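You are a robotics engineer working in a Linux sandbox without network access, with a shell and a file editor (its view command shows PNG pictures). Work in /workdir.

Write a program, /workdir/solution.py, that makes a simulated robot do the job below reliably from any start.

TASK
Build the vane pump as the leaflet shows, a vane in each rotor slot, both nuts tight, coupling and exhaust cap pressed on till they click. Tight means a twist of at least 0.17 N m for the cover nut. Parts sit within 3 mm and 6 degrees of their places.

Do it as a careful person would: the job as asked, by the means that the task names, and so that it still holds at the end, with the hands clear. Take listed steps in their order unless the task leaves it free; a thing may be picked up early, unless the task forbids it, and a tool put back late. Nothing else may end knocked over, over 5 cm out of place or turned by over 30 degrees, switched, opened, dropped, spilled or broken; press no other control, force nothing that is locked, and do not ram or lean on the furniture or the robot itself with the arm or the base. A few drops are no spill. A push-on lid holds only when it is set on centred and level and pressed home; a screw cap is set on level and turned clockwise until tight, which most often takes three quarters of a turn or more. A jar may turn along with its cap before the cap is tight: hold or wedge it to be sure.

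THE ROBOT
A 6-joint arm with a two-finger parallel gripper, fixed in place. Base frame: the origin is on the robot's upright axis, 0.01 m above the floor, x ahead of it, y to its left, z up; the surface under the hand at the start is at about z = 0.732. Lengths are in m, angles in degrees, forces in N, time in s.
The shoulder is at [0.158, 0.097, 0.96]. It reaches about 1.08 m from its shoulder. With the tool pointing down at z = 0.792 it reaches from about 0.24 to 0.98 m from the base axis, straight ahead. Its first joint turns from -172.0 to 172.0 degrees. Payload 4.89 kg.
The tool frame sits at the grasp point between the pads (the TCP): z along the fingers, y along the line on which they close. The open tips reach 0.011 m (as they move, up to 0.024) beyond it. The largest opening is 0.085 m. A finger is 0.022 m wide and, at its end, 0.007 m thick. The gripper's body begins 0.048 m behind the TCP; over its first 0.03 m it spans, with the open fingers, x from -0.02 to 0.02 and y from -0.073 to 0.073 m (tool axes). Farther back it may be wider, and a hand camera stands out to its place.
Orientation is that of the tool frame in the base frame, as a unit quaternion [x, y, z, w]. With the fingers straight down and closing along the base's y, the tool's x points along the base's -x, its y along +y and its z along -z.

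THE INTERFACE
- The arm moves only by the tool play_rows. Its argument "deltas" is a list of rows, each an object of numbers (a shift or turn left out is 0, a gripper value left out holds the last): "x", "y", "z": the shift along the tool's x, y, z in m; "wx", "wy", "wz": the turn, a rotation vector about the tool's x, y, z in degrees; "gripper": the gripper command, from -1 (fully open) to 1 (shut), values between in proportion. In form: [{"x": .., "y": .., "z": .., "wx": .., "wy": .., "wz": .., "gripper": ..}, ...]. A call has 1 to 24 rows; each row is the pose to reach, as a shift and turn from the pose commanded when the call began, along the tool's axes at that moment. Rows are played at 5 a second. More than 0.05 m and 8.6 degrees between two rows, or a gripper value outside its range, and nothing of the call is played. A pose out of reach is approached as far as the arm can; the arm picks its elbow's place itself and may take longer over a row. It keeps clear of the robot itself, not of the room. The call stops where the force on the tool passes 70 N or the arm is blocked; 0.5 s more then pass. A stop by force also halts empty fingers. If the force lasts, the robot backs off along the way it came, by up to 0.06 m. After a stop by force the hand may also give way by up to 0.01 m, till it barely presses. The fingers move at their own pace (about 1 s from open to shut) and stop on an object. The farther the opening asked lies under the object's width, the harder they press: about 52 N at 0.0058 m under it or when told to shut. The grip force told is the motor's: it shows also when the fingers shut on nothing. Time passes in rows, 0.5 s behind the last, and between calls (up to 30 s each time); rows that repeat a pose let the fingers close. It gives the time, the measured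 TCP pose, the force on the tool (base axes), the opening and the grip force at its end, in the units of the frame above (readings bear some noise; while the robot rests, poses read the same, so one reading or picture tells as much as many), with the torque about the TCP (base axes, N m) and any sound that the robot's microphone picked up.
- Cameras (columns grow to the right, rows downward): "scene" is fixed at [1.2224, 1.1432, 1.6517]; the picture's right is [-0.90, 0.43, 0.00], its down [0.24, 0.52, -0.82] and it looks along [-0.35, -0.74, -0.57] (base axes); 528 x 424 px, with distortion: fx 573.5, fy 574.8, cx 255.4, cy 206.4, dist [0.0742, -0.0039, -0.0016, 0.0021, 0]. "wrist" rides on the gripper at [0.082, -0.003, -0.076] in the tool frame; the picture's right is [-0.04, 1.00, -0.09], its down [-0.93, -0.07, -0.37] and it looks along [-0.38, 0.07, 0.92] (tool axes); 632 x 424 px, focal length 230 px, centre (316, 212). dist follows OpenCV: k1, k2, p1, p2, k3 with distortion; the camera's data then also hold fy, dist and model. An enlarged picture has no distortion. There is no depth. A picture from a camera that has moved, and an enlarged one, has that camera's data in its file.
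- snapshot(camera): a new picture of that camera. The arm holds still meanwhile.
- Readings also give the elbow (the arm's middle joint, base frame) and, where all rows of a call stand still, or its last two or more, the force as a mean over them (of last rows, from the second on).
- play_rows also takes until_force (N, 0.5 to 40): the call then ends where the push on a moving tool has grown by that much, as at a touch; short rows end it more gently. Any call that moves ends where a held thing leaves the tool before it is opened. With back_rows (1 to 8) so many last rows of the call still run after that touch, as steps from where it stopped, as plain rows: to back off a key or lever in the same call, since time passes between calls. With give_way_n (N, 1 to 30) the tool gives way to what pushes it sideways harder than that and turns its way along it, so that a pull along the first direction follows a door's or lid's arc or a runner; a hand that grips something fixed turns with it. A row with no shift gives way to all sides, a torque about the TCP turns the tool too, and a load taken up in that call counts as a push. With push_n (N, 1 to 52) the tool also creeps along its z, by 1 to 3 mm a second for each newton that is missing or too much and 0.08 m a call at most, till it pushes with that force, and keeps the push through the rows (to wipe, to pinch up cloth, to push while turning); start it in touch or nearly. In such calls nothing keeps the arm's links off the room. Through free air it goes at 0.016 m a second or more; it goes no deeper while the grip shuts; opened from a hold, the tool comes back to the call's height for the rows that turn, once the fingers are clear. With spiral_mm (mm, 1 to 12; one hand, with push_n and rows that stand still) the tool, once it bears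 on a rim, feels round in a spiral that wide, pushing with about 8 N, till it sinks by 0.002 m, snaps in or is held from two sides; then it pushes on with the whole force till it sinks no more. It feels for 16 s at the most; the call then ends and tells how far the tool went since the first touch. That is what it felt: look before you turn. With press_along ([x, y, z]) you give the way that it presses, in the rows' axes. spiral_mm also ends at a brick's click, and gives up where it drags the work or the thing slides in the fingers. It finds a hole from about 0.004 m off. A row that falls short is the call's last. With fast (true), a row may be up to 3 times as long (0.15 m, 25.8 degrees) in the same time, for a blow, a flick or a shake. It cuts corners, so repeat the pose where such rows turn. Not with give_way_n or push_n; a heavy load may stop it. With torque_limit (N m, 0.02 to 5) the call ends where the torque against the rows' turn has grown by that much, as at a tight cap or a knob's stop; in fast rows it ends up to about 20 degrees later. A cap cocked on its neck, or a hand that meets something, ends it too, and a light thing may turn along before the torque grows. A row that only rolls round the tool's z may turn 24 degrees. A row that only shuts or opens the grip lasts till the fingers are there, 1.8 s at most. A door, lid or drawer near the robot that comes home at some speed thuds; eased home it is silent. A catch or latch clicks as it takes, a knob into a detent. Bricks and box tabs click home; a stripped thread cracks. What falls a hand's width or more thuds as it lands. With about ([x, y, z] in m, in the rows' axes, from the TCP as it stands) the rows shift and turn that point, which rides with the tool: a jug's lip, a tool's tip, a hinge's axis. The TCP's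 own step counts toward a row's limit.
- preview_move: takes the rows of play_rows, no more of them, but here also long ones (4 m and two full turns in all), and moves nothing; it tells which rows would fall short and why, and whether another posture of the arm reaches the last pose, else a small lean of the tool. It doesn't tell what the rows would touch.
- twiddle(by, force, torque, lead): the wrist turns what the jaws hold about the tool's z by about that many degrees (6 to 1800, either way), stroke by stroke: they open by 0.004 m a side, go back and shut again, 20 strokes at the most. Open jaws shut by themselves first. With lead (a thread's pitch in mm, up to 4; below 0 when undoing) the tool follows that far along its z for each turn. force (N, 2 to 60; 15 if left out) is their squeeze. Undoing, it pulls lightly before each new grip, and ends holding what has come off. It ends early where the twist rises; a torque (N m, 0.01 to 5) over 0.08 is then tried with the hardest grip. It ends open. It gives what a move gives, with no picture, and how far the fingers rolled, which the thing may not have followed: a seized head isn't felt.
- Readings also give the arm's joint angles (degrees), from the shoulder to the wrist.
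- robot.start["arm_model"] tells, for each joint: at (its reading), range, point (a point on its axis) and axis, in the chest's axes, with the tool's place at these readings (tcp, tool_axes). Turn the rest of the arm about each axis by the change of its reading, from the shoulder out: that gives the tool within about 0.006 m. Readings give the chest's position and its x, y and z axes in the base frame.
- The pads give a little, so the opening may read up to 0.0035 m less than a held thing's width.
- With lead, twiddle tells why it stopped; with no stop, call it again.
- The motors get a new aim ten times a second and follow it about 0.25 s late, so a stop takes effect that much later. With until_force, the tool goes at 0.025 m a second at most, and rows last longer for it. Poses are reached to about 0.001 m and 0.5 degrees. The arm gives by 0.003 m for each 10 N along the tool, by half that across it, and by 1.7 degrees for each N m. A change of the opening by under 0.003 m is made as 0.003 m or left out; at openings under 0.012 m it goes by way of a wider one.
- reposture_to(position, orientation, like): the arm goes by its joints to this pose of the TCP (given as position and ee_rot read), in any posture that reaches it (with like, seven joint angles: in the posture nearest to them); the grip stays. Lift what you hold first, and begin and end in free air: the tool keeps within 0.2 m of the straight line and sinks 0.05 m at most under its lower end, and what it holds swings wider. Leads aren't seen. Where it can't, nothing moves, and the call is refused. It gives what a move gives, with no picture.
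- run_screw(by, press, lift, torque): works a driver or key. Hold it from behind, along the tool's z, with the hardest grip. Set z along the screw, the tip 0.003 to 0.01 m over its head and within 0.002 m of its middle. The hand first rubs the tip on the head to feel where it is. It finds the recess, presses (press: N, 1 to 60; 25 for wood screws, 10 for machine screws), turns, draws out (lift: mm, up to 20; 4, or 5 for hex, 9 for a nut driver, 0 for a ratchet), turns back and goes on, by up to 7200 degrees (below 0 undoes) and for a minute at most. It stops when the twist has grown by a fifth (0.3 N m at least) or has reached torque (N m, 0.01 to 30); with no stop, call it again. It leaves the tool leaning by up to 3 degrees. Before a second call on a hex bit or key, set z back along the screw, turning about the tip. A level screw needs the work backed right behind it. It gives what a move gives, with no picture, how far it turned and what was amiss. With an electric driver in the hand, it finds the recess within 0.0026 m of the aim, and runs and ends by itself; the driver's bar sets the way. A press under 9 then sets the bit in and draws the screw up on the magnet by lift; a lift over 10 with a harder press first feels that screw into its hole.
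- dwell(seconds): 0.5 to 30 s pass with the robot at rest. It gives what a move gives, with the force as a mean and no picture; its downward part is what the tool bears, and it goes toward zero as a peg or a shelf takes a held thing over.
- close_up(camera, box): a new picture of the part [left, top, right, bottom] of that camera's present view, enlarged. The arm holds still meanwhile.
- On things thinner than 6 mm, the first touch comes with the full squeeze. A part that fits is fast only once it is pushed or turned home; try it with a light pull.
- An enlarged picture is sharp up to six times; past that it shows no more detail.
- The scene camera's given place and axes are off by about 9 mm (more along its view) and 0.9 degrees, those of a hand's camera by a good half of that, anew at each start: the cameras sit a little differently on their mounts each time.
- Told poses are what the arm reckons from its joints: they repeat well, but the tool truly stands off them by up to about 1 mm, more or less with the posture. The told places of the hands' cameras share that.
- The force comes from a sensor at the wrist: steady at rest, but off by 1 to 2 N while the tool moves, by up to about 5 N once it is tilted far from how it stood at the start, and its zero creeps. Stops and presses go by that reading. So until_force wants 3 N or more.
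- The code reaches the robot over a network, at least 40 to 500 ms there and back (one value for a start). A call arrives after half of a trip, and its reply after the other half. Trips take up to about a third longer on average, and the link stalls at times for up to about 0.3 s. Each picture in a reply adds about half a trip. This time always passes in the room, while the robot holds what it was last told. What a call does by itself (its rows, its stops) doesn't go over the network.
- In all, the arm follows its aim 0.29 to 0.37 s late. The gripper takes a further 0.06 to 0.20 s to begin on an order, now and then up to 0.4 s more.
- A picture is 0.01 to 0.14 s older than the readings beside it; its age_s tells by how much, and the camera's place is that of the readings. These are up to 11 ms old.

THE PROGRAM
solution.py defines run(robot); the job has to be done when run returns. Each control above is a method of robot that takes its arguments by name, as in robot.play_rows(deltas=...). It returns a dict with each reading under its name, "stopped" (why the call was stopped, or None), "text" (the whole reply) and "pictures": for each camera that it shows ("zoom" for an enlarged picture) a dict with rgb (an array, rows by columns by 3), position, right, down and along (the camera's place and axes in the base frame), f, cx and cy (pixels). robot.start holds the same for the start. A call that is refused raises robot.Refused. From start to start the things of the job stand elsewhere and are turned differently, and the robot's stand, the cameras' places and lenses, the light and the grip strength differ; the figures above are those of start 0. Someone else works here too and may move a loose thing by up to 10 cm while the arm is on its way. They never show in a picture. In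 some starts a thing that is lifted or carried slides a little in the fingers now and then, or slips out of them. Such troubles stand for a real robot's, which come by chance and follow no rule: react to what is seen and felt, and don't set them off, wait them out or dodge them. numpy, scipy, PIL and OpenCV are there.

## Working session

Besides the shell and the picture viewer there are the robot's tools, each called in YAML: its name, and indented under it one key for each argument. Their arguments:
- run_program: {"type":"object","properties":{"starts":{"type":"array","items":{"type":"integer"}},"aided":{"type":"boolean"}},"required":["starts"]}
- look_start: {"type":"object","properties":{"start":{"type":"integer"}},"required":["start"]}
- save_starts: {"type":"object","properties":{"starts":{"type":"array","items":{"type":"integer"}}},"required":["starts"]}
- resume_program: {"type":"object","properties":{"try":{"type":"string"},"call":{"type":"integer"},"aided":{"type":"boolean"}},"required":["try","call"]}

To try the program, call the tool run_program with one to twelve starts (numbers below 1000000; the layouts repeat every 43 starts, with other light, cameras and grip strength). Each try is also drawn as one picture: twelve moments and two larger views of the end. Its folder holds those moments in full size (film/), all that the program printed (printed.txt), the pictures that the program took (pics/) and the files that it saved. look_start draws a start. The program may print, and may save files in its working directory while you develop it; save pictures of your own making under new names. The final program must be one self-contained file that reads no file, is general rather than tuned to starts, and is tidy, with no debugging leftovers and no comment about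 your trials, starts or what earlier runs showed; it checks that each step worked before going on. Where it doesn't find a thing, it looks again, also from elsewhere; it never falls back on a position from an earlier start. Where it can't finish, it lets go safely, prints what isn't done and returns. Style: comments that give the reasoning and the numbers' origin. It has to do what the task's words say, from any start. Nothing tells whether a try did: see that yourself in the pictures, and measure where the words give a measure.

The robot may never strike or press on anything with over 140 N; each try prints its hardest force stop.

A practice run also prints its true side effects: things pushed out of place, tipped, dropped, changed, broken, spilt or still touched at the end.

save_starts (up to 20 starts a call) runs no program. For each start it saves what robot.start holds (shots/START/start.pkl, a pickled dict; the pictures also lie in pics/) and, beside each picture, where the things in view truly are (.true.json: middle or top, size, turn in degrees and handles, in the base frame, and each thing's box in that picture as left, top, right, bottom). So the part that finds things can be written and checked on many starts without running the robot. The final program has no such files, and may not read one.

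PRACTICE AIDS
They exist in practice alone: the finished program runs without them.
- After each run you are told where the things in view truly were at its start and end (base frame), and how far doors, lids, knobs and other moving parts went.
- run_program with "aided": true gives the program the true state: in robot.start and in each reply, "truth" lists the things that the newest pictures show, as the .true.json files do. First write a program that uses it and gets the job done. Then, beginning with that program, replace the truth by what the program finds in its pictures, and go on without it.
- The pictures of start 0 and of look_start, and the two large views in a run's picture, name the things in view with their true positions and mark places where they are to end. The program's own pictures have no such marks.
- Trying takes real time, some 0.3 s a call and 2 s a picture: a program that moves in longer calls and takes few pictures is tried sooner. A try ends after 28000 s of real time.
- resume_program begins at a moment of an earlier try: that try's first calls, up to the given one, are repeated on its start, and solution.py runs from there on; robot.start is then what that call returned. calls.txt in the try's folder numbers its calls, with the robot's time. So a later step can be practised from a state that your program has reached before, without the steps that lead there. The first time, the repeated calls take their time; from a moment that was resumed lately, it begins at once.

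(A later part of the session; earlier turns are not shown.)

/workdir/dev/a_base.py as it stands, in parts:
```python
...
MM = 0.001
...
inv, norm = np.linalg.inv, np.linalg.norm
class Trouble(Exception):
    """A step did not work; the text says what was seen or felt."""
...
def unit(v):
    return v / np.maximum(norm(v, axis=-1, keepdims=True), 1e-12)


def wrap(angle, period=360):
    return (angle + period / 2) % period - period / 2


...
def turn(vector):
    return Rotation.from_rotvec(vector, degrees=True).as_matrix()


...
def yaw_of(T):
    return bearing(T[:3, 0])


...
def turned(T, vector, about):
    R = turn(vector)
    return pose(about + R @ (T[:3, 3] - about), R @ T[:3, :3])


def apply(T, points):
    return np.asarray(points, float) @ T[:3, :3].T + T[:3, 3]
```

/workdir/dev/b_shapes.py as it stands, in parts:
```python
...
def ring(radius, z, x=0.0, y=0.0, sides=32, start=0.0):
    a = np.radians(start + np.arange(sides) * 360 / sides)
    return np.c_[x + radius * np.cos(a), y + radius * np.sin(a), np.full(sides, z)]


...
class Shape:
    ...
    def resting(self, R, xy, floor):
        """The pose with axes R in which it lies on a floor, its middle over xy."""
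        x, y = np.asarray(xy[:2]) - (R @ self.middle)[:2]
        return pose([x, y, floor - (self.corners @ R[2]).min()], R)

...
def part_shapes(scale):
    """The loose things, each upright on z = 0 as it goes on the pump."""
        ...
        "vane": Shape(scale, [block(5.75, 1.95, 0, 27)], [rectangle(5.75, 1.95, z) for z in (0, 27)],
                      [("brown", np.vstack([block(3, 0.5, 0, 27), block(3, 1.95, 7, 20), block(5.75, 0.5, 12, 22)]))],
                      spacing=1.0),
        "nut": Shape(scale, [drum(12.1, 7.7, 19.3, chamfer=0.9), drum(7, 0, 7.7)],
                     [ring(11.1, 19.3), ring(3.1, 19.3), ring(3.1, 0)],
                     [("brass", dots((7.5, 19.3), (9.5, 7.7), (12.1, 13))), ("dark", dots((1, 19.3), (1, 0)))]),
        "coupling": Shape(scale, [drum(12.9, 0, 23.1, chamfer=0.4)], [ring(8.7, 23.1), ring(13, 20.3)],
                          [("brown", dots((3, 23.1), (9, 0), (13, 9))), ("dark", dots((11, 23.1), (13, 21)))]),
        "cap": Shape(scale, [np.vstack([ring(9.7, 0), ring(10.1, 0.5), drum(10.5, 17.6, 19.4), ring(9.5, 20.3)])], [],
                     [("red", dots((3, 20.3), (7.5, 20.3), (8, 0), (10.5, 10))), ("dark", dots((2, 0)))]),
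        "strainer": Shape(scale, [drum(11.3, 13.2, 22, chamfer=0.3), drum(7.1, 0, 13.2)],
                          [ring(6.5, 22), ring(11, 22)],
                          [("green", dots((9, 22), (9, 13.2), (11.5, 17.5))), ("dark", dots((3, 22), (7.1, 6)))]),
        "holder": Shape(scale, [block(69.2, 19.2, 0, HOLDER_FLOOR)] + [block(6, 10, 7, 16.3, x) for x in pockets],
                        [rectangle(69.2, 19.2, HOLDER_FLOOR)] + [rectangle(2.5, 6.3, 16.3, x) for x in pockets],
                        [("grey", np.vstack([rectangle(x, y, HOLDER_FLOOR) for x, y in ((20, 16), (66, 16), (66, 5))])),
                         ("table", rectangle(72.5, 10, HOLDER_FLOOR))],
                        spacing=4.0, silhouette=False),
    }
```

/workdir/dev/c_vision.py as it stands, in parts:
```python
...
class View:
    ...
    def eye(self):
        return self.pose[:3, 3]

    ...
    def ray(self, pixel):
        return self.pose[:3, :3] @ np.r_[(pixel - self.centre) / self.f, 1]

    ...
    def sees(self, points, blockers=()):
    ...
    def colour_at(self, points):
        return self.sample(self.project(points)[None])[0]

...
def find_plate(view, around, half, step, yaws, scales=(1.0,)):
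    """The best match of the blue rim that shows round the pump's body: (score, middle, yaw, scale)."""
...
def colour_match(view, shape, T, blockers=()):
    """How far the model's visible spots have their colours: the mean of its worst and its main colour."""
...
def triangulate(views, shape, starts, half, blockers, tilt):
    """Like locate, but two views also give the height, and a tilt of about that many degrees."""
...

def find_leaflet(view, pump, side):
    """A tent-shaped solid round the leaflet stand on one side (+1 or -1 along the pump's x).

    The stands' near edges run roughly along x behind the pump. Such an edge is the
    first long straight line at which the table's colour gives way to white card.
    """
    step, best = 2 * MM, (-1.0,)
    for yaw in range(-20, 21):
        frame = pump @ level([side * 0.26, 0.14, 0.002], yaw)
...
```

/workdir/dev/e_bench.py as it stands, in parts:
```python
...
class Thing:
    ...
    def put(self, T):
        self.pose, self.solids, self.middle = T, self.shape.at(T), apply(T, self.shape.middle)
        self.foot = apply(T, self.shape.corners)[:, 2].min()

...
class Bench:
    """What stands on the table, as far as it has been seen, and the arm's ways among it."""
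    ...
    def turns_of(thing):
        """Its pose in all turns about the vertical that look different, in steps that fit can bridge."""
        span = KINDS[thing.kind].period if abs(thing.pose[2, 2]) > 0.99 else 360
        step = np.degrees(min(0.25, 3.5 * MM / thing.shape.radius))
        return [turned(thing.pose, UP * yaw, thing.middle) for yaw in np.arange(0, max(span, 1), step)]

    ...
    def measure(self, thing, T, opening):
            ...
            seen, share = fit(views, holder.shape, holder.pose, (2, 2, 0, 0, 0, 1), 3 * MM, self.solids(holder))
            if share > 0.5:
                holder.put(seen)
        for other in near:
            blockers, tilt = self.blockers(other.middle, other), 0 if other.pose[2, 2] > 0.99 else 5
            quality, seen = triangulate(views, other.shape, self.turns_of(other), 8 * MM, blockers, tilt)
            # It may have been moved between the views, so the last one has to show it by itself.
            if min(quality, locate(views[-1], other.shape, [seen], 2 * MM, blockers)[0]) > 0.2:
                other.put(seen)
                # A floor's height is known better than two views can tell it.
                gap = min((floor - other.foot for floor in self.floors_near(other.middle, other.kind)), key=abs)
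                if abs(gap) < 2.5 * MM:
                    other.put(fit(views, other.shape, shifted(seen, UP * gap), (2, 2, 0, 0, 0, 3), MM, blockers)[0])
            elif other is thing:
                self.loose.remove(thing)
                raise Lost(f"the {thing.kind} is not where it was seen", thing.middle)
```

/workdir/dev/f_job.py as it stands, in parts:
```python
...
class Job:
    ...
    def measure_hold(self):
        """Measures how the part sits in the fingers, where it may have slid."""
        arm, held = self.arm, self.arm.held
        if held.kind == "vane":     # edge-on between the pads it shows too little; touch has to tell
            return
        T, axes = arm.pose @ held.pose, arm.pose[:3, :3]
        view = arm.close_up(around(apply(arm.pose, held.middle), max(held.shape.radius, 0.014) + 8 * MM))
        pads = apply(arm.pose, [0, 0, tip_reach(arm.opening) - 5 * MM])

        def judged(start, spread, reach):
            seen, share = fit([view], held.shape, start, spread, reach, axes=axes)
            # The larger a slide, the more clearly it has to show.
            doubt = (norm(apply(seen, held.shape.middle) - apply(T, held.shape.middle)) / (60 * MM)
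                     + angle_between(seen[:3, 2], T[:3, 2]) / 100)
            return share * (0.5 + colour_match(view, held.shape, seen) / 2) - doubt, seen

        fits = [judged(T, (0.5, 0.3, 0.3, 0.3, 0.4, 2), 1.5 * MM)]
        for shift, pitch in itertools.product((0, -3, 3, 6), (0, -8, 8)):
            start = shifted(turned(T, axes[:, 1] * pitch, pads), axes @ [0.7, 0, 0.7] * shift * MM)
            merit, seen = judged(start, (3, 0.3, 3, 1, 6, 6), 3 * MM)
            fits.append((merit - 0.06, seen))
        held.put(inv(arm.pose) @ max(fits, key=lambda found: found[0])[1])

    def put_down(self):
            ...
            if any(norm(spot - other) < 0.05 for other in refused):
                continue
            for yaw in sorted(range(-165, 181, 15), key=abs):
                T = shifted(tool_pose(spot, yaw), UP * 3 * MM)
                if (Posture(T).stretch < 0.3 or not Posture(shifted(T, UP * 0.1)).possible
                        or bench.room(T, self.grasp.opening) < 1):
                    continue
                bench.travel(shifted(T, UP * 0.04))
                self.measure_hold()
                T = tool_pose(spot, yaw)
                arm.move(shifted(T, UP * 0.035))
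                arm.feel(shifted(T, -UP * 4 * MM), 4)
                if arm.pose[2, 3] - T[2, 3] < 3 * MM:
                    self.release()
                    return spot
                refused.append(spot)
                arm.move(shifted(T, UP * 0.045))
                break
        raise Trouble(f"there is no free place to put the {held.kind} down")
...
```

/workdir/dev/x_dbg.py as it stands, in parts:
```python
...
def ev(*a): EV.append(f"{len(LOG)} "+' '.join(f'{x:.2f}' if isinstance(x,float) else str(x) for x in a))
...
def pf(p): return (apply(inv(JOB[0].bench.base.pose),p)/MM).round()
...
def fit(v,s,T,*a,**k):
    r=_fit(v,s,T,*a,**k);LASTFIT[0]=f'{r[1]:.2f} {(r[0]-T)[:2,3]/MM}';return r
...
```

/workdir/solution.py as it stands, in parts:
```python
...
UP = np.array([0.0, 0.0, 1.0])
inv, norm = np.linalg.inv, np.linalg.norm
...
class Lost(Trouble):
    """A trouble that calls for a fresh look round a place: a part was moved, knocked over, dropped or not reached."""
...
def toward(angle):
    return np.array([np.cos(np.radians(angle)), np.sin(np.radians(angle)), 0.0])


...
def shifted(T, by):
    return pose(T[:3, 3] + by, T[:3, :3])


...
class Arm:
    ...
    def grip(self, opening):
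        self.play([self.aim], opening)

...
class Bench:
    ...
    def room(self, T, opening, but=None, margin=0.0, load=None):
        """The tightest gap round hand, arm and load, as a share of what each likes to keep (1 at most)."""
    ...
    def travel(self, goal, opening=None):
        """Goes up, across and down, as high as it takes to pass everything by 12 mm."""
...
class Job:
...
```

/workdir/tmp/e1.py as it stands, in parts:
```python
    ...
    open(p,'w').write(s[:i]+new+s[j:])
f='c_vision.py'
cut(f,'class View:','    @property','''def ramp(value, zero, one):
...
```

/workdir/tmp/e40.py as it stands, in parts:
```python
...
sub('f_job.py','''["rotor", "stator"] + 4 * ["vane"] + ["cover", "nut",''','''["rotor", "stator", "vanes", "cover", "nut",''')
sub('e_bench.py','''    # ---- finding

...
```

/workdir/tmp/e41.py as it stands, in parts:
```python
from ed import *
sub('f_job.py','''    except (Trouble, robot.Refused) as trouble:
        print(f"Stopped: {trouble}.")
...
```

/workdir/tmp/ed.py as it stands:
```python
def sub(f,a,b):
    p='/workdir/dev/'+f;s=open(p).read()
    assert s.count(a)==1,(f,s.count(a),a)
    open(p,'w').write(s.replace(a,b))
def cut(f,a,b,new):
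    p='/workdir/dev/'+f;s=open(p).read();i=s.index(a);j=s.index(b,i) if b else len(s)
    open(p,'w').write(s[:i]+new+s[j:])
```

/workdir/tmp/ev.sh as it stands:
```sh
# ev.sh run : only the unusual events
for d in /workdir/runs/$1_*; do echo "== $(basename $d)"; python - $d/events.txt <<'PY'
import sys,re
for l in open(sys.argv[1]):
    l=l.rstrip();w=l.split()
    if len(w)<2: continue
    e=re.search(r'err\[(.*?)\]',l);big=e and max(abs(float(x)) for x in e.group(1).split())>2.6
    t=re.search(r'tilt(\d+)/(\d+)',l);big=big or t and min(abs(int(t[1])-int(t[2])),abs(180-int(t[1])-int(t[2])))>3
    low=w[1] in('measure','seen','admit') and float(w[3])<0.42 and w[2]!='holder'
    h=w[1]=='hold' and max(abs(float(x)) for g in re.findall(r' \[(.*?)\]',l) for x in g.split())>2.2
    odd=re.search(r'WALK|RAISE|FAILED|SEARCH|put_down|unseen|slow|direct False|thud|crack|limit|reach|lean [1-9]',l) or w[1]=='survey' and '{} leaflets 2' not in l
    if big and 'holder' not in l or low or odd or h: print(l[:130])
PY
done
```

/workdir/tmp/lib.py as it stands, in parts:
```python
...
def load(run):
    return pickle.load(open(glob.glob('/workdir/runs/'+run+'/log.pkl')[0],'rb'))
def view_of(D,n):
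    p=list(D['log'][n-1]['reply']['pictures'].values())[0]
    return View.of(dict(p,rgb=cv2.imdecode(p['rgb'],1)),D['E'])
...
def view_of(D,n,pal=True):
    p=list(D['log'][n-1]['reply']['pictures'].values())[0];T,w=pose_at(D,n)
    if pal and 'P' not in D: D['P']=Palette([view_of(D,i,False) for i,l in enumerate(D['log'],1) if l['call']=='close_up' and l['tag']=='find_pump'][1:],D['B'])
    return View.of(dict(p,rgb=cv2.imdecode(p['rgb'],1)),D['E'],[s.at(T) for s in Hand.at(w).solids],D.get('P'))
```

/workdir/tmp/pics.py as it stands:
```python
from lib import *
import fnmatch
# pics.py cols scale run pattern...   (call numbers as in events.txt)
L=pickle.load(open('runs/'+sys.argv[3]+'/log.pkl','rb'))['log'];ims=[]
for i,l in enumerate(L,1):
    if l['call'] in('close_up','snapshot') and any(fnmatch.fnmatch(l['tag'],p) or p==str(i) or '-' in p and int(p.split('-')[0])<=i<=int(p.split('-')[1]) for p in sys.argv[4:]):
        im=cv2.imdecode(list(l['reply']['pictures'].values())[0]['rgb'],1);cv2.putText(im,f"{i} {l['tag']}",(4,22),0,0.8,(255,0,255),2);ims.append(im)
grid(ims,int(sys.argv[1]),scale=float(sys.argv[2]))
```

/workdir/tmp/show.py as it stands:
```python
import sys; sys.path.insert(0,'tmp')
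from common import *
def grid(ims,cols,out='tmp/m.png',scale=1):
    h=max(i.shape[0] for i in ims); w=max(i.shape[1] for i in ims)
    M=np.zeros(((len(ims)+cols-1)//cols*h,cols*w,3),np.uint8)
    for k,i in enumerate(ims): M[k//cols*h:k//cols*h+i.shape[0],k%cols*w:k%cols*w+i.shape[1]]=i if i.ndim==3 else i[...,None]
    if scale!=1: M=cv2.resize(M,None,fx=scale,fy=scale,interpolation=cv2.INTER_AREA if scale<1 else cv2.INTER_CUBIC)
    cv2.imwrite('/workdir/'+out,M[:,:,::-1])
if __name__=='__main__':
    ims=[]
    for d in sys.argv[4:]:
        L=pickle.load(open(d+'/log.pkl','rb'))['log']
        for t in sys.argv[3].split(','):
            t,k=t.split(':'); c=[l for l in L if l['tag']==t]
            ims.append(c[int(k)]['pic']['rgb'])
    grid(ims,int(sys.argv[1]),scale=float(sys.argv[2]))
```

View /workdir/tmp/m.png

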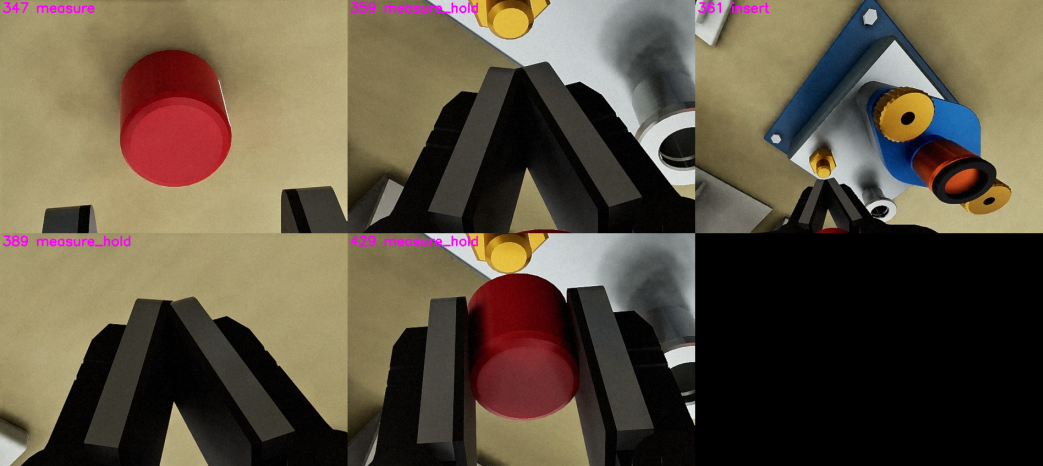

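```bash
cd /workdir && python tmp/pics.py 4 0.45 037_start9 409 412 413 424 431 434 435 442 449 451 453 461
```

```text
(no output)
```

View /workdir/tmp/m.png

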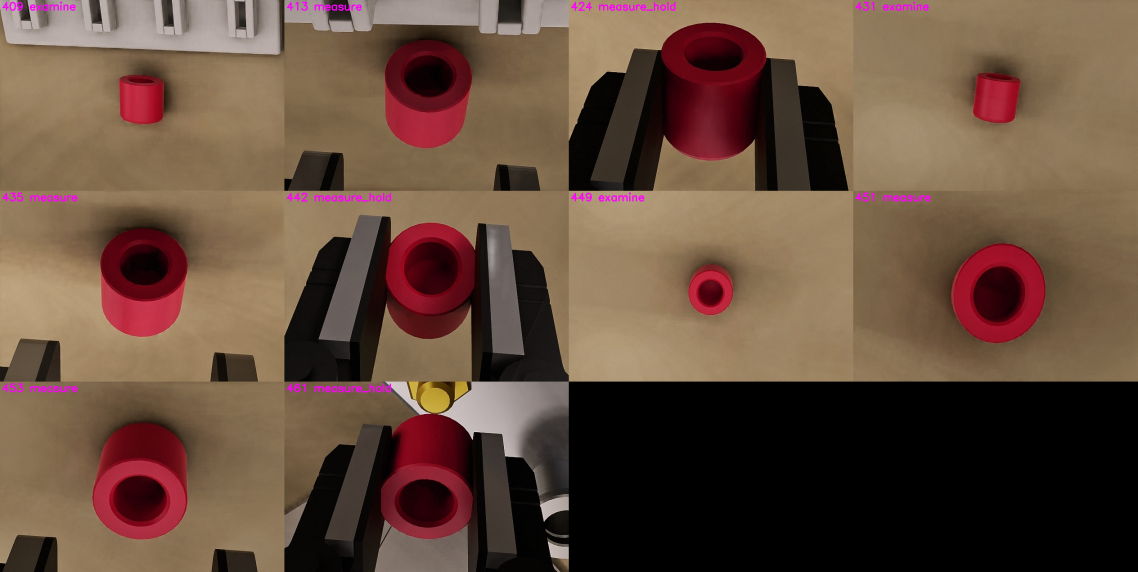

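```bash
cd /workdir && cat > tmp/t_d1.py <<'EOF'
from lib import *
import subprocess,os
for d in sorted(sum([glob.glob('runs/'+a) for a in sys.argv[1:]],[])):
  run=os.path.basename(d)
  for l in open(d+'/events.txt'):
    if 'slipped' not in l: continue
    n=int(l.split()[0]);D=load(run);L=D['log'];print('==',run,l.strip())
    m=max(i for i in range(n) if L[i]['tag']=='pick' and 'gripper' in L[i]['kw'].get('deltas',[{}])[0])
    for i in range(m,n):
        r=L[i]['reply']
        if 'position' in r: print('  ',i+1,L[i]['tag'],r['time'],(apply(inv(D['B']),r['position'])/MM).round(),r['grip_width'],(r['stopped'] or '')[:20])
    print(subprocess.run(f"awk '$1>{n} && $1<{n}+14' runs/{run}/events.txt | cut -c1-120|head -1",shell=True,capture_output=True,text=True).stdout)
EOF
python tmp/t_d1.py '037_*'; cat dev/x_e1.py; grep -c . runs/02[2-7]_*/events.txt
```

```text
== 037_start22 212 RAISE pick the cover slipped out of the fingers
   211 pick 343.4 [-345.  -34.   35.] 0.0244 
   212 pick 345.3 [-345.  -34.   80.] 0.0 stopped in row 6: th
215   admit cover 0.89 [-354.  -33.    8.] err[ 1.  -0.6  0.8] yaw0 tilt0/0

== 037_start9 138 RAISE pick the vane slipped out of the fingers
   137 pick 190.7 [234.  15.  45.] 0.004 
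   138 pick 192.2 [234.  15.  89.] 0.0 stopped in row 6: th
142   admit vane 0.70 [234.  19.  22.] err[ 0.3  0.  -0.4] yaw1 tilt0/0

== 037_start9 402 RAISE travel the cap slipped out of the fingers
   400 pick 913.7 [126. 112.  28.] 0.0216 
   401 pick 915.7 [126. 113.  73.] 0.0216 
   402 travel 917.2 [ 43.  47. 112.] 0.0 stopped in row 4: th
409   admit cap 0.63 [166.  71.  11.] err[ 0.3  0.8 -0.4] yaw-0 tilt90/90


def steps(self):
    bench=self.bench;arm=self.arm
    bench.find_pump();bench.survey();base=bench.base
    rotor=self.set_on("rotor",[Seat(base,0,SHAFT_Y,DECK,[45,135,225,315],SHAFT_TOP-DECK,0,0)])
    slots=[Seat(rotor,*13.8*toward(a)[:2],0.3,(a,a+180),27.2,0,18) for a in (0,90,180,270)];out=[]
    for depth in (3.5,6.5,3.5,6.5):
        GRIPS['vane']=[g._replace(floor=27-depth) if g.floor else g for g in GRIPS['vane']]
        try:
            if not bench.of_kind('vane'): bench.search('vane')
            near,felt=self.bring('vane',slots)
        except Trouble as e: out.append(f'{depth}: {e}');continue
        if not felt: out.append('put down');continue
        seat,thing=felt;slots.remove(seat)
        bench.look_down(rotor.pose[:3,3]-0.03*toward(bench.front),0.03,0.2)
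        v=arm.close_up(around(rotor.middle,0.035));R,_=fit([v],rotor.shape,rotor.pose,(2,2,0,0,0,3),2*MM,bench.blockers(rotor.middle,rotor))
        F=R@level((0,0,0),seat.yaws[0]);q,T=locate(v,thing.shape,[F@pose([0.015,0,0])],10*MM,bench.blockers(thing.middle))
        out.append(f"{depth}: w{self.grasp.width/MM:.0f} out {(inv(F)@T)[0,3]/MM/bench.scale-13.45:.1f} q{q:.1f}")
        bench.fitted.append(thing)
    print(' | '.join(out))
    return []
Job.steps=steps
runs/023_start55/events.txt:33
runs/023_start57/events.txt:23
runs/024_start1/events.txt:25
runs/024_start12/events.txt:28
runs/024_start14/events.txt:31
runs/024_start25/events.txt:23
runs/024_start27/events.txt:36
runs/024_start38/events.txt:28
runs/025_start1/events.txt:89
runs/025_start12/events.txt:88
runs/025_start14/events.txt:101
runs/025_start25/events.txt:18
runs/025_start27/events.txt:108
runs/025_start38/events.txt:49
```

```bash
cd /workdir && cat > tmp/t_h2.py <<'EOF'
from lib import *
import os,collections
S=collections.defaultdict(list)
for d in sorted(glob.glob('runs/02[1-8]_start*')+glob.glob('runs/037_start*')):
    run=os.path.basename(d)
    if not os.path.exists(d+'/log.pkl'): continue
    D=load(run);L=D['log']
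    if D['s'] is None: continue
    sh=part_shapes(D['s'])
    for n,l in enumerate(L,1):
        if 'H' in l and l['call']=='close_up' and l['tag']=='measure_hold':
            v=view_of(D,n);T=l['T']@l['H'];s=sh[l['kind']]
            S[l['kind']].append((round(float(fit([v],s,T,(.1,)*6,MM)[1]),2),round(float(colour_match(v,s,T)),2),run[:3]+'_'+run[9:],n))
for k,v in S.items(): print(k,len(v),sorted(v)[:6],sorted(v,key=lambda x:x[1])[:5])
EOF
python tmp/t_h2.py
```

```text
rotor 29 [(0.83, 0.8, '021_18', 70), (0.83, 0.82, '037_10', 64), (0.84, 0.82, '025_14', 71), (0.85, 0.81, '025_1', 64), (0.86, 0.81, '021_14', 71), (0.86, 0.85, '021_23', 67)] [(0.83, 0.8, '021_18', 70), (0.88, 0.8, '021_30', 73), (0.86, 0.81, '021_14', 71), (0.85, 0.81, '025_1', 64), (0.87, 0.81, '028_38', 79)]
stator 33 [(0.78, 1.0, '021_8', 94), (0.83, 1.0, '028_38', 101), (0.88, 1.0, '037_10', 90), (0.89, 1.0, '021_20', 100), (0.89, 1.0, '021_23', 92), (0.89, 1.0, '021_23', 118)] [(0.95, 0.88, '021_30', 91), (0.95, 1.0, '021_12', 97), (0.93, 1.0, '021_18', 94), (0.9, 1.0, '021_18', 101), (0.89, 1.0, '021_20', 100)]
cover 34 [(0.52, 0.39, '025_14', 222), (0.53, 0.45, '025_27', 215), (0.56, 0.62, '021_8', 232), (0.58, 0.92, '025_12', 219), (0.65, 0.71, '021_23', 272), (0.66, 0.88, '021_12', 237)] [(0.73, 0.26, '037_15', 224), (0.52, 0.39, '025_14', 222), (0.53, 0.45, '025_27', 215), (0.56, 0.62, '021_8', 232), (0.68, 0.66, '021_4', 250)]
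nut 52 [(0.71, 0.76, '021_8', 272), (0.72, 0.79, '037_15', 314), (0.73, 0.74, '037_31', 262), (0.74, 0.83, '037_9', 330), (0.74, 0.92, '021_8', 316), (0.75, 0.79, '021_4', 291)] [(0.91, 0.29, '028_6', 291), (0.88, 0.57, '028_6', 246), (0.79, 0.62, '025_14', 264), (0.78, 0.64, '028_13', 265), (0.77, 0.69, '028_13', 304)]
coupling 26 [(0.41, 0.56, '037_10', 323), (0.48, 0.78, '025_1', 340), (0.51, 0.91, '037_31', 342), (0.52, 0.74, '028_6', 330), (0.52, 0.8, '021_4', 381), (0.53, 0.83, '028_13', 346)] [(0.41, 0.56, '037_10', 323), (0.54, 0.73, '025_12', 352), (0.52, 0.74, '028_6', 330), (0.48, 0.78, '025_1', 340), (0.55, 0.78, '037_9', 370)]
cap 62 [(0.02, 0.0, '037_26', 389), (0.06, 0.0, '037_26', 359), (0.06, 0.0, '037_26', 368), (0.06, 0.0, '037_26', 377), (0.25, 0.93, '037_16', 365), (0.41, 0.9, '021_23', 442)] [(0.06, 0.0, '037_26', 359), (0.06, 0.0, '037_26', 368), (0.06, 0.0, '037_26', 377), (0.02, 0.0, '037_26', 389), (0.43, 0.21, '037_15', 394)]
strainer 22 [(0.58, 0.59, '021_23', 472), (0.64, 0.7, '028_13', 432), (0.68, 0.69, '037_15', 433), (0.7, 0.53, '025_14', 425), (0.7, 0.77, '021_18', 407), (0.7, 0.78, '021_4', 468)] [(0.78, 0.38, '025_27', 415), (0.7, 0.53, '025_14', 425), (0.73, 0.54, '021_20', 386), (0.77, 0.56, '028_25', 410), (0.58, 0.59, '021_23', 472)]
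```

```bash
cd /workdir && cat > tmp/e42.py <<'EOF'
from ed import *
sub('c_vision.py','''def find_leaflet(view''','''def shows_reversed(views, shape, T):
    """Whether a cap or coupling lies the other way round. Its outline hardly tells, but its foot has a dark bore."""
    evidence = 0.0
    for view, (z, outward) in itertools.product(views, ((0, -1), (shape.height, 1))):
        middle, rim = (apply(T, ring(radius * MM, z, sides=12)) for radius in (2, 7.3))
        facing = outward * T[:3, 2] @ unit(view.eye - middle[0])
        if facing > 0.2 and view.sees(rim).all():
            shade = np.median(view.colour_at(middle).max(1)) / (np.median(view.colour_at(rim).max(1)) + 1)
            evidence += outward * facing * (0.75 - np.clip(shade, 0.5, 1))
    return evidence > 0


def find_leaflet(view''')
sub('e_bench.py','''                other.put(seen)
                # A floor's''','''                if other.kind in ("cap", "coupling") and shows_reversed(views, other.shape, seen):
                    seen = turned(seen, seen[:3, 0] * 180, apply(seen, other.shape.middle))
                other.put(seen)
                # A floor's''')
sub('f_job.py','''        """Measures how the part sits in the fingers, where it may have slid."""''','''        """Measures how the part sits between the pads, where it may have slid. Returns whether it shows there."""''')
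sub('f_job.py','''touch has to tell
            return
''','''touch has to tell
            return True
''')
sub('f_job.py','''        held.put(inv(arm.pose) @ max(fits, key=lambda found: found[0])[1])
''','''        merit, seen = max(fits, key=lambda found: found[0])
        held.put(inv(arm.pose) @ seen)
        return merit > 0.1
''')
sub('f_job.py','''            self.measure_hold()
            T = home @ inv(held.pose)
''','''            if not self.measure_hold():
                raise Trouble(f"the {held.kind} has slid off the pads")
            T = home @ inv(held.pose)
''')
sub('b_shapes.py','''ring(9.5, 20.3)])], [],
''','''ring(9.5, 20.3)])],
                     [ring(5.3, 0)],
''')
EOF
cd tmp && python e42.py && cd .. && cat > tmp/t_r1.py <<'EOF'
from lib import *
import os,collections
S=collections.defaultdict(list)
for d in sorted(sum([glob.glob('runs/'+a) for a in sys.argv[1:]],[])):
    run=os.path.basename(d)
    if not os.path.exists(d+'/log.pkl'): continue
    D=load(run);L=D['log']
    if D['s'] is None: continue
    sh=part_shapes(D['s'])
    for l in open(d+'/events.txt'):
        w=l.split()
        if len(w)>2 and w[1]=='measure' and w[2] in('cap','coupling'):
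            n=int(w[0]);m=max(i for i in range(1,n) if L[i-1]['call']=='close_up');views=[view_of(D,m),view_of(D,n)];s=sh[w[2]]
            t=[t for t in L[n-1]['reply']['truth'] if w[2] in t['name']][0]
            th=Thing(w[2],s,s.resting(turn((90*round(t['tilt']/90),0,0)),t['centre'],D['B'][2,3]))
            q,T=triangulate(views,s,Bench.turns_of(th),4*MM,[],0);o=[]
            for view, (z, outward) in itertools.product(views, ((0, -1), (s.height, 1))):
                middle, rim = (apply(T, ring(radius * MM, z, sides=12)) for radius in (2, 7.3))
                facing = outward * T[:3, 2] @ unit(view.eye - middle[0])
                if facing > 0.2 and view.sees(rim).all():
                    o.append(f"{outward*facing:.1f}:{np.median(view.colour_at(middle).max(1)) / (np.median(view.colour_at(rim).max(1)) + 1):.2f}")
            S[w[2],round(t['tilt']/90)].append(','.join(o)+'R'*bool(shows_reversed(views,s,T)))
for k,v in S.items(): print(k,' | '.join(v))
EOF
python tmp/t_r1.py '02[1-8]_*' '037_*'
```

```text
('coupling', 0) 0.8:1.23 | 0.8:2.06 | 0.8:1.27 | 0.8:1.98 | 0.9:1.39 | 0.8:1.98 | 0.8:1.32,0.9:1.10 | 1.0:1.13,0.9:1.83 | 1.0:1.17,0.8:1.70 | 1.0:1.14,0.9:1.31 | 1.0:1.22,0.9:1.27 | 0.9:1.45,0.8:1.36 | 0.8:1.49,0.9:1.41 | 0.9:1.77,0.9:1.20 | 1.0:1.15,0.8:1.33 | 0.8:1.72,0.7:2.87 | 1.0:1.21,0.8:1.95 | 0.7:2.17,0.6:7.61 | 1.0:1.31,0.8:1.52 | 1.0:1.05,0.9:1.23 | 1.0:1.11,0.9:1.14 | 1.0:1.17,0.8:1.41 | 0.9:1.37,0.8:1.71 | 0.9:1.11,0.9:1.47 | 1.0:1.09,0.8:1.40
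('cap', 0) 0.8:0.99 | 0.8:1.00 | 0.8:0.99 | 0.8:1.01 | 0.9:0.97 | 0.8:0.98 | 0.9:1.00,0.8:1.00 | 1.0:1.00,0.9:0.99 | 1.0:1.00,0.9:1.00 | 1.0:1.01,0.9:0.99 | 0.8:1.00,0.7:1.01 | 1.0:1.00,0.9:0.98 | 1.0:0.99,0.8:1.00 | 1.0:1.00,0.9:0.99 | 1.0:1.00,0.8:1.00 | 1.0:1.00,0.8:1.01 | 1.0:0.98,0.8:0.96 | 1.0:1.00,0.9:1.00 | 1.0:1.00,0.9:0.98 | 1.0:1.00,0.8:1.00 | 1.0:1.01,0.8:0.99 | 1.0:0.99,0.8:1.01 | 1.0:1.00,0.9:1.00 | 0.9:0.99,0.8:0.99
('cap', 1) 0.4:1.03,0.8:1.01 | 0.4:0.72,0.8:0.09R | 0.4:0.80,0.8:0.11R
('cap', 2) -1.0:0.21,-0.8:0.26 | -1.0:0.43,-0.8:0.21 | -1.0:0.43,-0.8:0.22 | -1.0:0.41,-0.8:0.22 | -1.0:0.43,-0.8:0.22 | -1.0:0.43,-0.8:0.22 | -1.0:0.42,-0.8:0.23
```

```bash
cd /workdir && cat > dev/x_e4.py <<'EOF'

# practice only: every part is let fall once on its way, to exercise the recovery
_pick=Job.pick;_set_on=Job.set_on;DUE=[0];RNG=[]
def set_on(self,*a):
    DUE[0]=1;return _set_on(self,*a)
def pick(self,kind,seats):
    _pick(self,kind,seats)
    if not DUE[0]: return
    DUE[0]=0;arm,bench=self.arm,self.bench
    if not RNG: RNG.append(np.random.default_rng(int(abs(bench.table)*1e7)%99991))
    g=RNG[0];way=(bench.base.pose-arm.aim)[:3,3]*[1,1,0]
    for _ in range(30):
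        T=turned(shifted(arm.aim,unit(way)*min(norm(way),g.uniform(0,0.1))+UP*g.uniform(0,0.07)),toward(g.uniform(0,360))*g.uniform(0,30),arm.aim[:3,3])
        if bench.room(T,arm.opening+0.02,margin=0.012,load=arm.held)>=1: bench.travel(T);break
    p=apply(arm.pose,arm.held.middle);arm.held=None;arm.grip(min(0.085,arm.opening+0.02));ev('DROP',kind,pf(p))
    raise Lost('drop',p)
Job.pick=pick;Job.set_on=set_on
EOF
cat dev/[a-f]_*.py dev/x_dbg.py dev/x_e4.py > solution.py && python -c "import solution" && sed -i 's/WALK|RAISE/DROP|WALK|RAISE/' tmp/ev.sh
```

```text
(no output)
```

run_program:
  starts: [24,28,32,35]
  aided: true

```text
start 24: the program ran to its end; ended at 129 s after 104 calls; force stops 0; side effects: none; picture: runs/038_start24/film.png
truly, at the start (base frame, m): slotted rotor middle [0.849, -0.023, 0.764], turned -121.0 degrees; iron stator middle [0.718, -0.03, 0.765], turned -74.0 degrees; pump cover middle [0.984, 0.45, 0.759], turned 174.0 degrees; pump vane middle [0.676, 0.202, 0.772], turned -125.0 degrees; pump vane middle [0.685, 0.224, 0.772], turned 65.0 degrees; pump vane middle [0.7, 0.258, 0.772], turned -123.0 degrees; pump vane middle [0.74, 0.271, 0.772], turned 52.0 degrees; inlet strainer middle [0.803, 0.08, 0.762], turned -133.0 degrees; cover nut middle [0.835, 0.254, 0.761], turned -143.0 degrees; cover nut middle [0.59, -0.016, 0.761], turned 58.0 degrees; drive coupling middle [0.659, 0.091, 0.763], turned 105.0 degrees; exhaust cap middle [0.589, 0.06, 0.761], turned -57.0 degrees
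truly, at the end (base frame, m): slotted rotor middle [0.909, -0.019, 0.774], turned -159.0 degrees; iron stator middle [0.718, -0.03, 0.765], turned -74.0 degrees; pump cover middle [0.984, 0.45, 0.759], turned 174.0 degrees; pump vane middle [0.676, 0.202, 0.772], turned -125.0 degrees; pump vane middle [0.685, 0.224, 0.772], turned 65.0 degrees; pump vane middle [0.7, 0.258, 0.772], turned -123.0 degrees; pump vane middle [0.74, 0.271, 0.772], turned 52.0 degrees; inlet strainer middle [0.803, 0.08, 0.762], turned -133.0 degrees; cover nut middle [0.835, 0.254, 0.761], turned -143.0 degrees; cover nut middle [0.59, -0.016, 0.761], turned 58.0 degrees; drive coupling middle [0.659, 0.091, 0.763], turned 105.0 degrees; exhaust cap middle [0.589, 0.06, 0.761], turned -57.0 degrees; vane holder middle [0.707, 0.246, 0.759], turned 55.0 degrees
drop; looking again
Stopped: no rotor was found.
Not fitted: rotor, stator, vanes, cover, nut, nut, coupling, cap, strainer.
real 112 cpu 16

start 28: the program ran to its end; ended at 223 s after 152 calls; force stops 0; side effects: none; picture: runs/038_start28/film.png
truly, at the start (base frame, m): slotted rotor middle [0.513, -0.401, 0.757], turned -20.0 degrees; iron stator middle [0.405, -0.613, 0.757], turned 3.0 degrees; pump cover middle [0.732, -0.268, 0.752], turned 123.0 degrees; pump vane middle [0.862, -0.113, 0.764], turned 84.0 degrees; pump vane middle [0.865, -0.149, 0.764], turned 86.0 degrees; pump vane middle [0.866, -0.206, 0.764], turned 71.0 degrees; pump vane middle [0.861, -0.242, 0.764], turned 85.0 degrees; inlet strainer middle [0.508, -0.289, 0.755], turned -159.0 degrees; cover nut middle [0.903, -0.273, 0.753], turned -165.0 degrees; cover nut middle [0.372, -0.448, 0.753], turned 101.0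 degrees; drive coupling middle [0.571, -0.62, 0.755], turned -39.0 degrees; exhaust cap middle [0.302, -0.587, 0.754], turned 100.0 degrees
truly, at the end (base frame, m): slotted rotor middle [0.589, -0.471, 0.796], turned 88.0 degrees; iron stator middle [0.497, -0.526, 0.771], turned -1.0 degrees; pump cover middle [0.732, -0.268, 0.752], turned 123.0 degrees; pump vane middle [0.862, -0.113, 0.764], turned 84.0 degrees; pump vane middle [0.865, -0.149, 0.764], turned 86.0 degrees; pump vane middle [0.866, -0.206, 0.764], turned 71.0 degrees; pump vane middle [0.861, -0.242, 0.764], turned 85.0 degrees; inlet strainer middle [0.504, -0.286, 0.755], turned -163.0 degrees; cover nut middle [0.903, -0.273, 0.753], turned -165.0 degrees; cover nut middle [0.372, -0.448, 0.753], turned 101.0 degrees; drive coupling middle [0.571, -0.62, 0.755], turned -39.0 degrees; exhaust cap middle [0.302, -0.587, 0.754], turned 100.0 degrees
the rotor is not where it was seen; looking again
drop; looking again
drop; looking again
Stopped: no stator was found.
Not fitted: stator, vanes, cover, nut, nut, coupling, cap, strainer.
real 179 cpu 20

start 32: the program ran to its end; ended at 301 s after 175 calls; force stops 0; side effects: none; picture: runs/038_start32/film.png
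truly, at the start (base frame, m): slotted rotor middle [0.889, 0.163, 0.759], turned -54.0 degrees; iron stator middle [0.754, 0.258, 0.76], turned 42.0 degrees; pump cover middle [0.911, 0.32, 0.754], turned -53.0 degrees; pump vane middle [0.705, -0.005, 0.767], turned 29.0 degrees; pump vane middle [0.686, -0.013, 0.767], turned 25.0 degrees; pump vane middle [0.632, -0.042, 0.767], turned 12.0 degrees; pump vane middle [0.614, -0.056, 0.767], turned -151.0 degrees; inlet strainer middle [0.641, 0.046, 0.757], turned 159.0 degrees; cover nut middle [0.8, -0.006, 0.756], turned -60.0 degrees; cover nut middle [0.659, -0.14, 0.756], turned -94.0 degrees; drive coupling middle [0.594, -0.213, 0.758], turned -12.0 degrees; exhaust cap middle [0.688, -0.169, 0.756], turned -133.0 degrees; vane holder middle [0.66, -0.03, 0.754], turned -151.0 degrees
truly, at the end (base frame, m): 
the rotor is not where it was seen; looking again
drop; looking again
drop; looking again
Stopped: no stator was found.
Not fitted: stator, vanes, cover, nut, nut, coupling, cap, strainer.
real 220 cpu 20

start 35: the program ran to its end; ended at 163 s after 91 calls; force stops 0; side effects: none; picture: runs/038_start35/film.png
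truly, at the start (base frame, m): slotted rotor middle [0.618, 0.283, 0.766], turned 75.0 degrees; iron stator middle [0.624, -0.096, 0.766], turned -56.0 degrees; pump cover middle [0.519, 0.391, 0.76], turned 38.0 degrees; pump vane middle [0.751, 0.448, 0.774], turned 172.0 degrees; pump vane middle [0.707, 0.458, 0.774], turned -1.0 degrees; pump vane middle [0.677, 0.451, 0.774], turned 20.0 degrees; pump vane middle [0.64, 0.432, 0.774], turned 1.0 degrees; inlet strainer middle [0.535, -0.085, 0.763], turned -44.0 degrees; cover nut middle [0.508, 0.175, 0.762], turned 126.0 degrees; cover nut middle [0.743, 0.033, 0.762], turned -99.0 degrees; drive coupling middle [0.483, 0.116, 0.764], turned -92.0 degrees; exhaust cap middle [0.656, 0.054, 0.762], turned 29.0 degrees; leaflet middle [0.899, -0.11, 0.894], turned 85.0 degrees
truly, at the end (base frame, m): slotted rotor middle [0.618, 0.283, 0.766], turned 75.0 degrees; iron stator middle [0.624, -0.096, 0.766], turned -56.0 degrees; pump cover middle [0.519, 0.391, 0.76], turned 38.0 degrees; pump vane middle [0.751, 0.448, 0.774], turned 172.0 degrees; pump vane middle [0.707, 0.458, 0.774], turned -1.0 degrees; pump vane middle [0.677, 0.451, 0.774], turned 20.0 degrees; pump vane middle [0.64, 0.432, 0.774], turned 1.0 degrees; inlet strainer middle [0.535, -0.085, 0.763], turned -44.0 degrees; cover nut middle [0.508, 0.175, 0.762], turned 126.0 degrees; cover nut middle [0.743, 0.033, 0.762], turned -99.0 degrees; drive coupling middle [0.483, 0.116, 0.764], turned -92.0 degrees; exhaust cap middle [0.656, 0.054, 0.762], turned 29.0 degrees
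Stopped: the pump's base was not found.
Not fitted: rotor, stator, vanes, cover, nut, nut, coupling, cap, strainer.
real 109 cpu 7
```

```bash
cd /workdir && python - <<'EOF'
import sys;sys.path[:0]=['tmp']
from lib import *
D=load('038_start35');L=D['log']
for i,l in enumerate(L,1):
    r=l['reply']
    if i<32: print(i,l['call'],r.get('position'),r.get('stopped'))
EOF
head -5 runs/038_start35/events.txt; python tmp/pics.py 4 0.45 038_start35 1-26
```

```text
1 play_rows [0.5587, 0.0408, 1.1399] None
2 play_rows [0.5846, 0.1355, 1.1399] None
3 snapshot None None
4 play_rows [0.7333, 0.1778, 1.1029] None
5 close_up None None
6 play_rows [0.6611, 0.1628, 0.9804] None
7 close_up None None
8 play_rows [0.6603, 0.1628, 0.8803] None
9 close_up None None
10 play_rows [0.6603, 0.1627, 0.8798] None
11 close_up None None
12 play_rows [0.6606, 0.1629, 0.9802] None
13 close_up None None
14 play_rows [0.6581, 0.132, 0.9048] None
15 close_up None None
16 play_rows [0.6289, 0.1648, 0.9049] None
17 close_up None None
18 play_rows [0.6903, 0.1602, 0.9044] None
19 close_up None None
20 play_rows [0.6634, 0.1934, 0.9048] None
21 close_up None None
22 play_rows [0.6628, 0.1943, 1.1392] None
23 play_rows [0.4729, 0.3699, 1.1394] None
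24 snapshot None None
25 play_rows [0.7458, 0.1802, 1.1035] None
26 close_up None None
27 play_rows [0.6624, 0.1969, 0.9804] None
28 close_up None None
29 play_rows [0.662, 0.1964, 0.8804] None
30 close_up None None
31 play_rows [0.6618, 0.1966, 0.8801] None
91 RAISE find_pump the pump's base was not found
```

View /workdir/tmp/m.png

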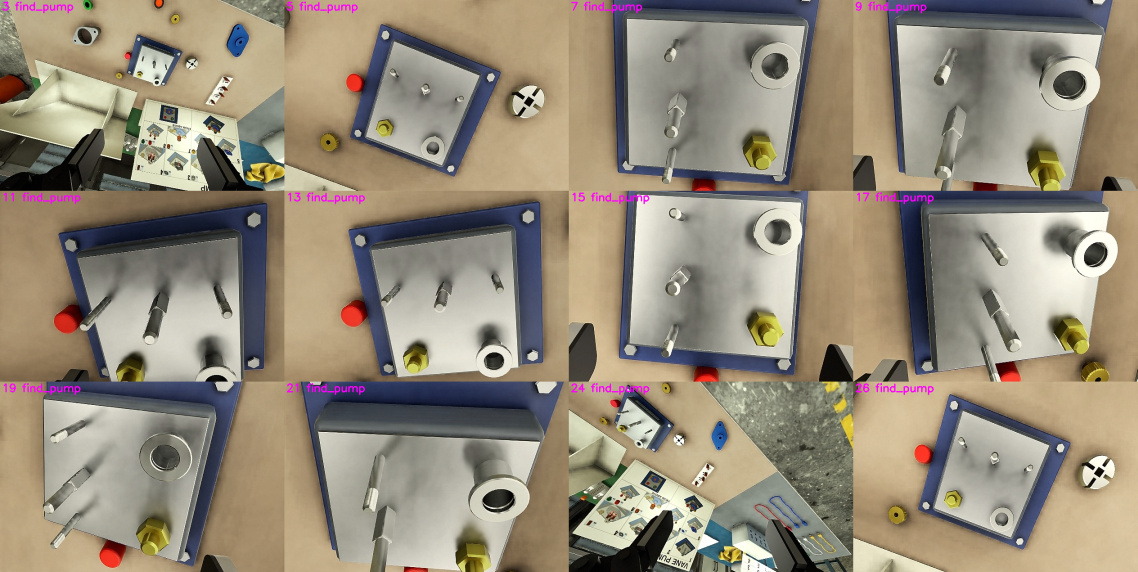

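```bash
cd /workdir && cat > tmp/t_p1.py <<'EOF'
from lib import *
import os
seen=set()
for d in sorted(glob.glob('runs/0[23]*_start*'))[::-1]:
    run=os.path.basename(d);st=run[9:]
    if st in seen or not os.path.exists(d+'/log.pkl'): continue
    seen.add(st);D=load(run);L=D['log'];D['E']=np.eye(4)
    if L[2]['call']!='snapshot' or L[4]['call']!='close_up': print(run,'odd');continue
    v0=view_of(D,3,False);view=view_of(D,5,False)
    c=view.ray(view.size/2);c=view.eye+c*(0.74-view.eye[2])/c[2]
    s0,middle,yaw,_=find_plate(v0,c,0.2,4*MM,range(0,180,6))
    out=[]
    for quarter in (0,90):
        r=find_plate(view,middle,0.14,MM,[yaw+quarter+f for f in np.arange(-7.5,8,1.5)],np.arange(0.9,1.15,0.025))
        e=(r[1]-D['B'][:3,3])[:2]/MM if D['B'] is not None else 0
        out.append(f"{r[0]:.2f} s{r[3]:.3f} e{norm(e):.0f} y{wrap(r[2]-yaw_of(D['B']),180) if D['B'] is not None else r[2]:.0f}")
    print(run,f'{s0:.2f}',' | '.join(out),D['s'] and round(D['s'],3),D['s'] and round(D['B'][2,3],3))
EOF
python tmp/t_p1.py
```

```text
038_start35 0.36 0.40 s1.100 e0 y86 | 0.27 s0.975 e0 y176 None None
038_start32 0.50 0.62 s1.025 e3 y1 | 0.41 s1.125 e18 y-89 1.003 0.746
038_start28 0.52 0.68 s1.000 e1 y-0 | 0.51 s1.125 e18 y90 0.964 0.744
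038_start24 0.43 0.62 s1.075 e3 y-0 | 0.46 s1.000 e19 y90 1.032 0.75
037_start9 0.38 0.60 s1.050 e10 y-0 | 0.42 s1.125 e15 y90 1.028 0.735
037_start31 0.47 0.61 s1.025 e5 y-1 | 0.46 s1.125 e12 y89 1.015 0.733
037_start26 0.47 0.70 s1.025 e2 y1 | 0.50 s1.125 e16 y89 0.998 0.733
037_start22 0.44 0.71 s0.975 e3 y-1 | 0.51 s1.075 e18 y89 0.978 0.738
037_start21 0.47 0.67 s1.025 e6 y0 | 0.51 s1.125 e11 y-90 0.999 0.746
037_start16 0.43 0.58 s1.050 e2 y-0 | 0.39 s0.925 e20 y90 1.03 0.734
037_start15 0.48 0.60 s1.050 e9 y-1 | 0.43 s1.125 e9 y89 0.995 0.736
037_start10 0.29 0.41 s1.050 e18 y90 | 0.55 s0.950 e4 y-0 0.968 0.735
036_start19 0.36 0.64 s1.025 e9 y0 | 0.48 s1.125 e17 y-90 0.976 0.746
036_start17 0.48 0.66 s1.050 e8 y0 | 0.43 s1.125 e14 y-90 1.005 0.74
033_start38 0.34 0.52 s1.025 e3 y0 | 0.42 s1.125 e18 y-90 0.993 0.746
033_start3 0.27 0.36 s1.025 e5 y-1 | 0.27 s1.125 e15 y-90 1.025 0.738
029_start27 0.47 0.61 s1.075 e6 y0 | 0.45 s0.950 e14 y-90 1.02 0.75
029_start14 0.16 0.23 s1.100 e22 y-89 | 0.31 s0.975 e11 y1 0.964 0.732
028_start7 0.41 0.71 s1.025 e4 y1 | 0.51 s1.125 e19 y-89 0.972 0.75
028_start6 0.37 0.61 s1.025 e8 y-1 | 0.45 s1.125 e16 y89 0.989 0.749
028_start5 0.46 0.64 s1.025 e8 y-1 | 0.49 s1.125 e24 y89 0.987 0.739
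028_start33 0.39 0.64 s1.025 e3 y1 | 0.47 s1.125 e15 y-89 0.991 0.749
028_start25 0.44 0.49 s1.000 e5 y0 | 0.37 s0.900 e11 y-90 0.981 0.747
028_start13 0.45 0.66 s1.050 e10 y-1 | 0.44 s1.125 e22 y88 1.028 0.738
025_start12 0.31 0.64 s0.950 e4 y-0 | 0.51 s1.075 e13 y90 0.962 0.733
025_start1 0.38 0.61 s1.050 e5 y-1 | 0.41 s1.125 e13 y88 1.025 0.743
023_start57 0.20 0.34 s1.075 e7 y-90 | 0.42 s0.975 e9 y0 0.966 0.732
023_start55 0.37 0.58 s0.950 e8 y-1 | 0.48 s1.075 e22 y89 0.96 0.733
021_start8 0.37 0.52 s1.025 e6 y0 | 0.43 s1.125 e15 y-90 0.997 0.732
021_start4 0.43 0.69 s1.025 e7 y-1 | 0.53 s1.125 e20 y89 1.009 0.735
021_start30 0.51 0.67 s1.025 e9 y1 | 0.54 s1.125 e25 y-89 0.981 0.748
021_start23 0.49 0.66 s1.050 e3 y-0 | 0.48 s0.950 e17 y90 1.005 0.751
021_start20 0.32 0.50 s1.025 e7 y1 | 0.41 s1.125 e16 y-89 1.028 0.733
021_start18 0.35 0.59 s1.075 e5 y0 | 0.40 s1.000 e12 y-90 1.028 0.745
020_start2 0.43 0.58 s1.050 e7 y-1 | 0.41 s1.125 e19 y88 1.006 0.75
020_start0 0.28 0.38 s1.025 e7 y0 | 0.28 s1.125 e8 y-90 1.02 0.733
```

```bash
cd /workdir && for s in 24 28 32; do grep -A7 DROP runs/038_start$s/events.txt | tail -8 | cut -c1-120; done; python - <<'EOF'
import sys;sys.path[:0]=['tmp']
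from lib import *
ims=[]
for s in (24,28,32):
    D=load(f'038_start{s}');L=D['log']
    n=[int(l.split()[0]) for l in open(f'runs/038_start{s}/events.txt') if 'DROP' in l][-1]
    for i in [i for i in range(n,len(L)) if L[i]['call']=='close_up'][:2]:
        ims.append(cv2.imdecode(L[i]['reply']['pictures']['zoom']['rgb'],1))
grid(ims,4,scale=0.5)
EOF
```

```text
69 DROP rotor [ 96.  87. 105.]
74   reject vane 0.52 [  93. -165.   22.] 
75   reject vane 0.27 [ 253. -132.    2.] 
78   reject vane 0.39 [  93. -163.   22.] 
85   admit vane 0.55 [  94. -162.   22.] err[-0.4 -1.1 -0.2] yaw-1 tilt0/0
88   reject rotor 0.05 [ 197. -246.   14.] 
89   reject rotor 0.08 [  52. -224.   14.] 
92   reject rotor 0.06 [ 235. -227.   14.] 
117 DROP stator [162. -37. 118.]
120   reject stator 0.05 [108. -36.  13.] 
123   reject stator 0.11 [ 82. -43.  13.] 
126   reject stator 0.15 [108. -39.  13.] 
130   admit vane 0.71 [-384.  -21.   20.] err[0.5 0.  0.8] yaw-2 tilt0/0
137   reject stator 0.16 [102. -47.  13.] 
140   reject stator 0.24 [ 92. -44.  13.] 
145   reject stator 0.17 [106. -42.  13.] 
140 DROP stator [-70. -83. 116.]
143   reject stator 0.07 [-107. -143.   14.] 
148   reject stator 0.11 [-107. -147.   14.] 
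151   reject stator 0.07 [-105. -143.   14.] 
154   reject stator 0.04 [-107. -139.   14.] 
157   reject stator 0.09 [-105. -151.   14.] 
160   reject stator 0.20 [-111. -151.   14.] 
168   reject stator 0.14 [-104. -141.   14.] 
```

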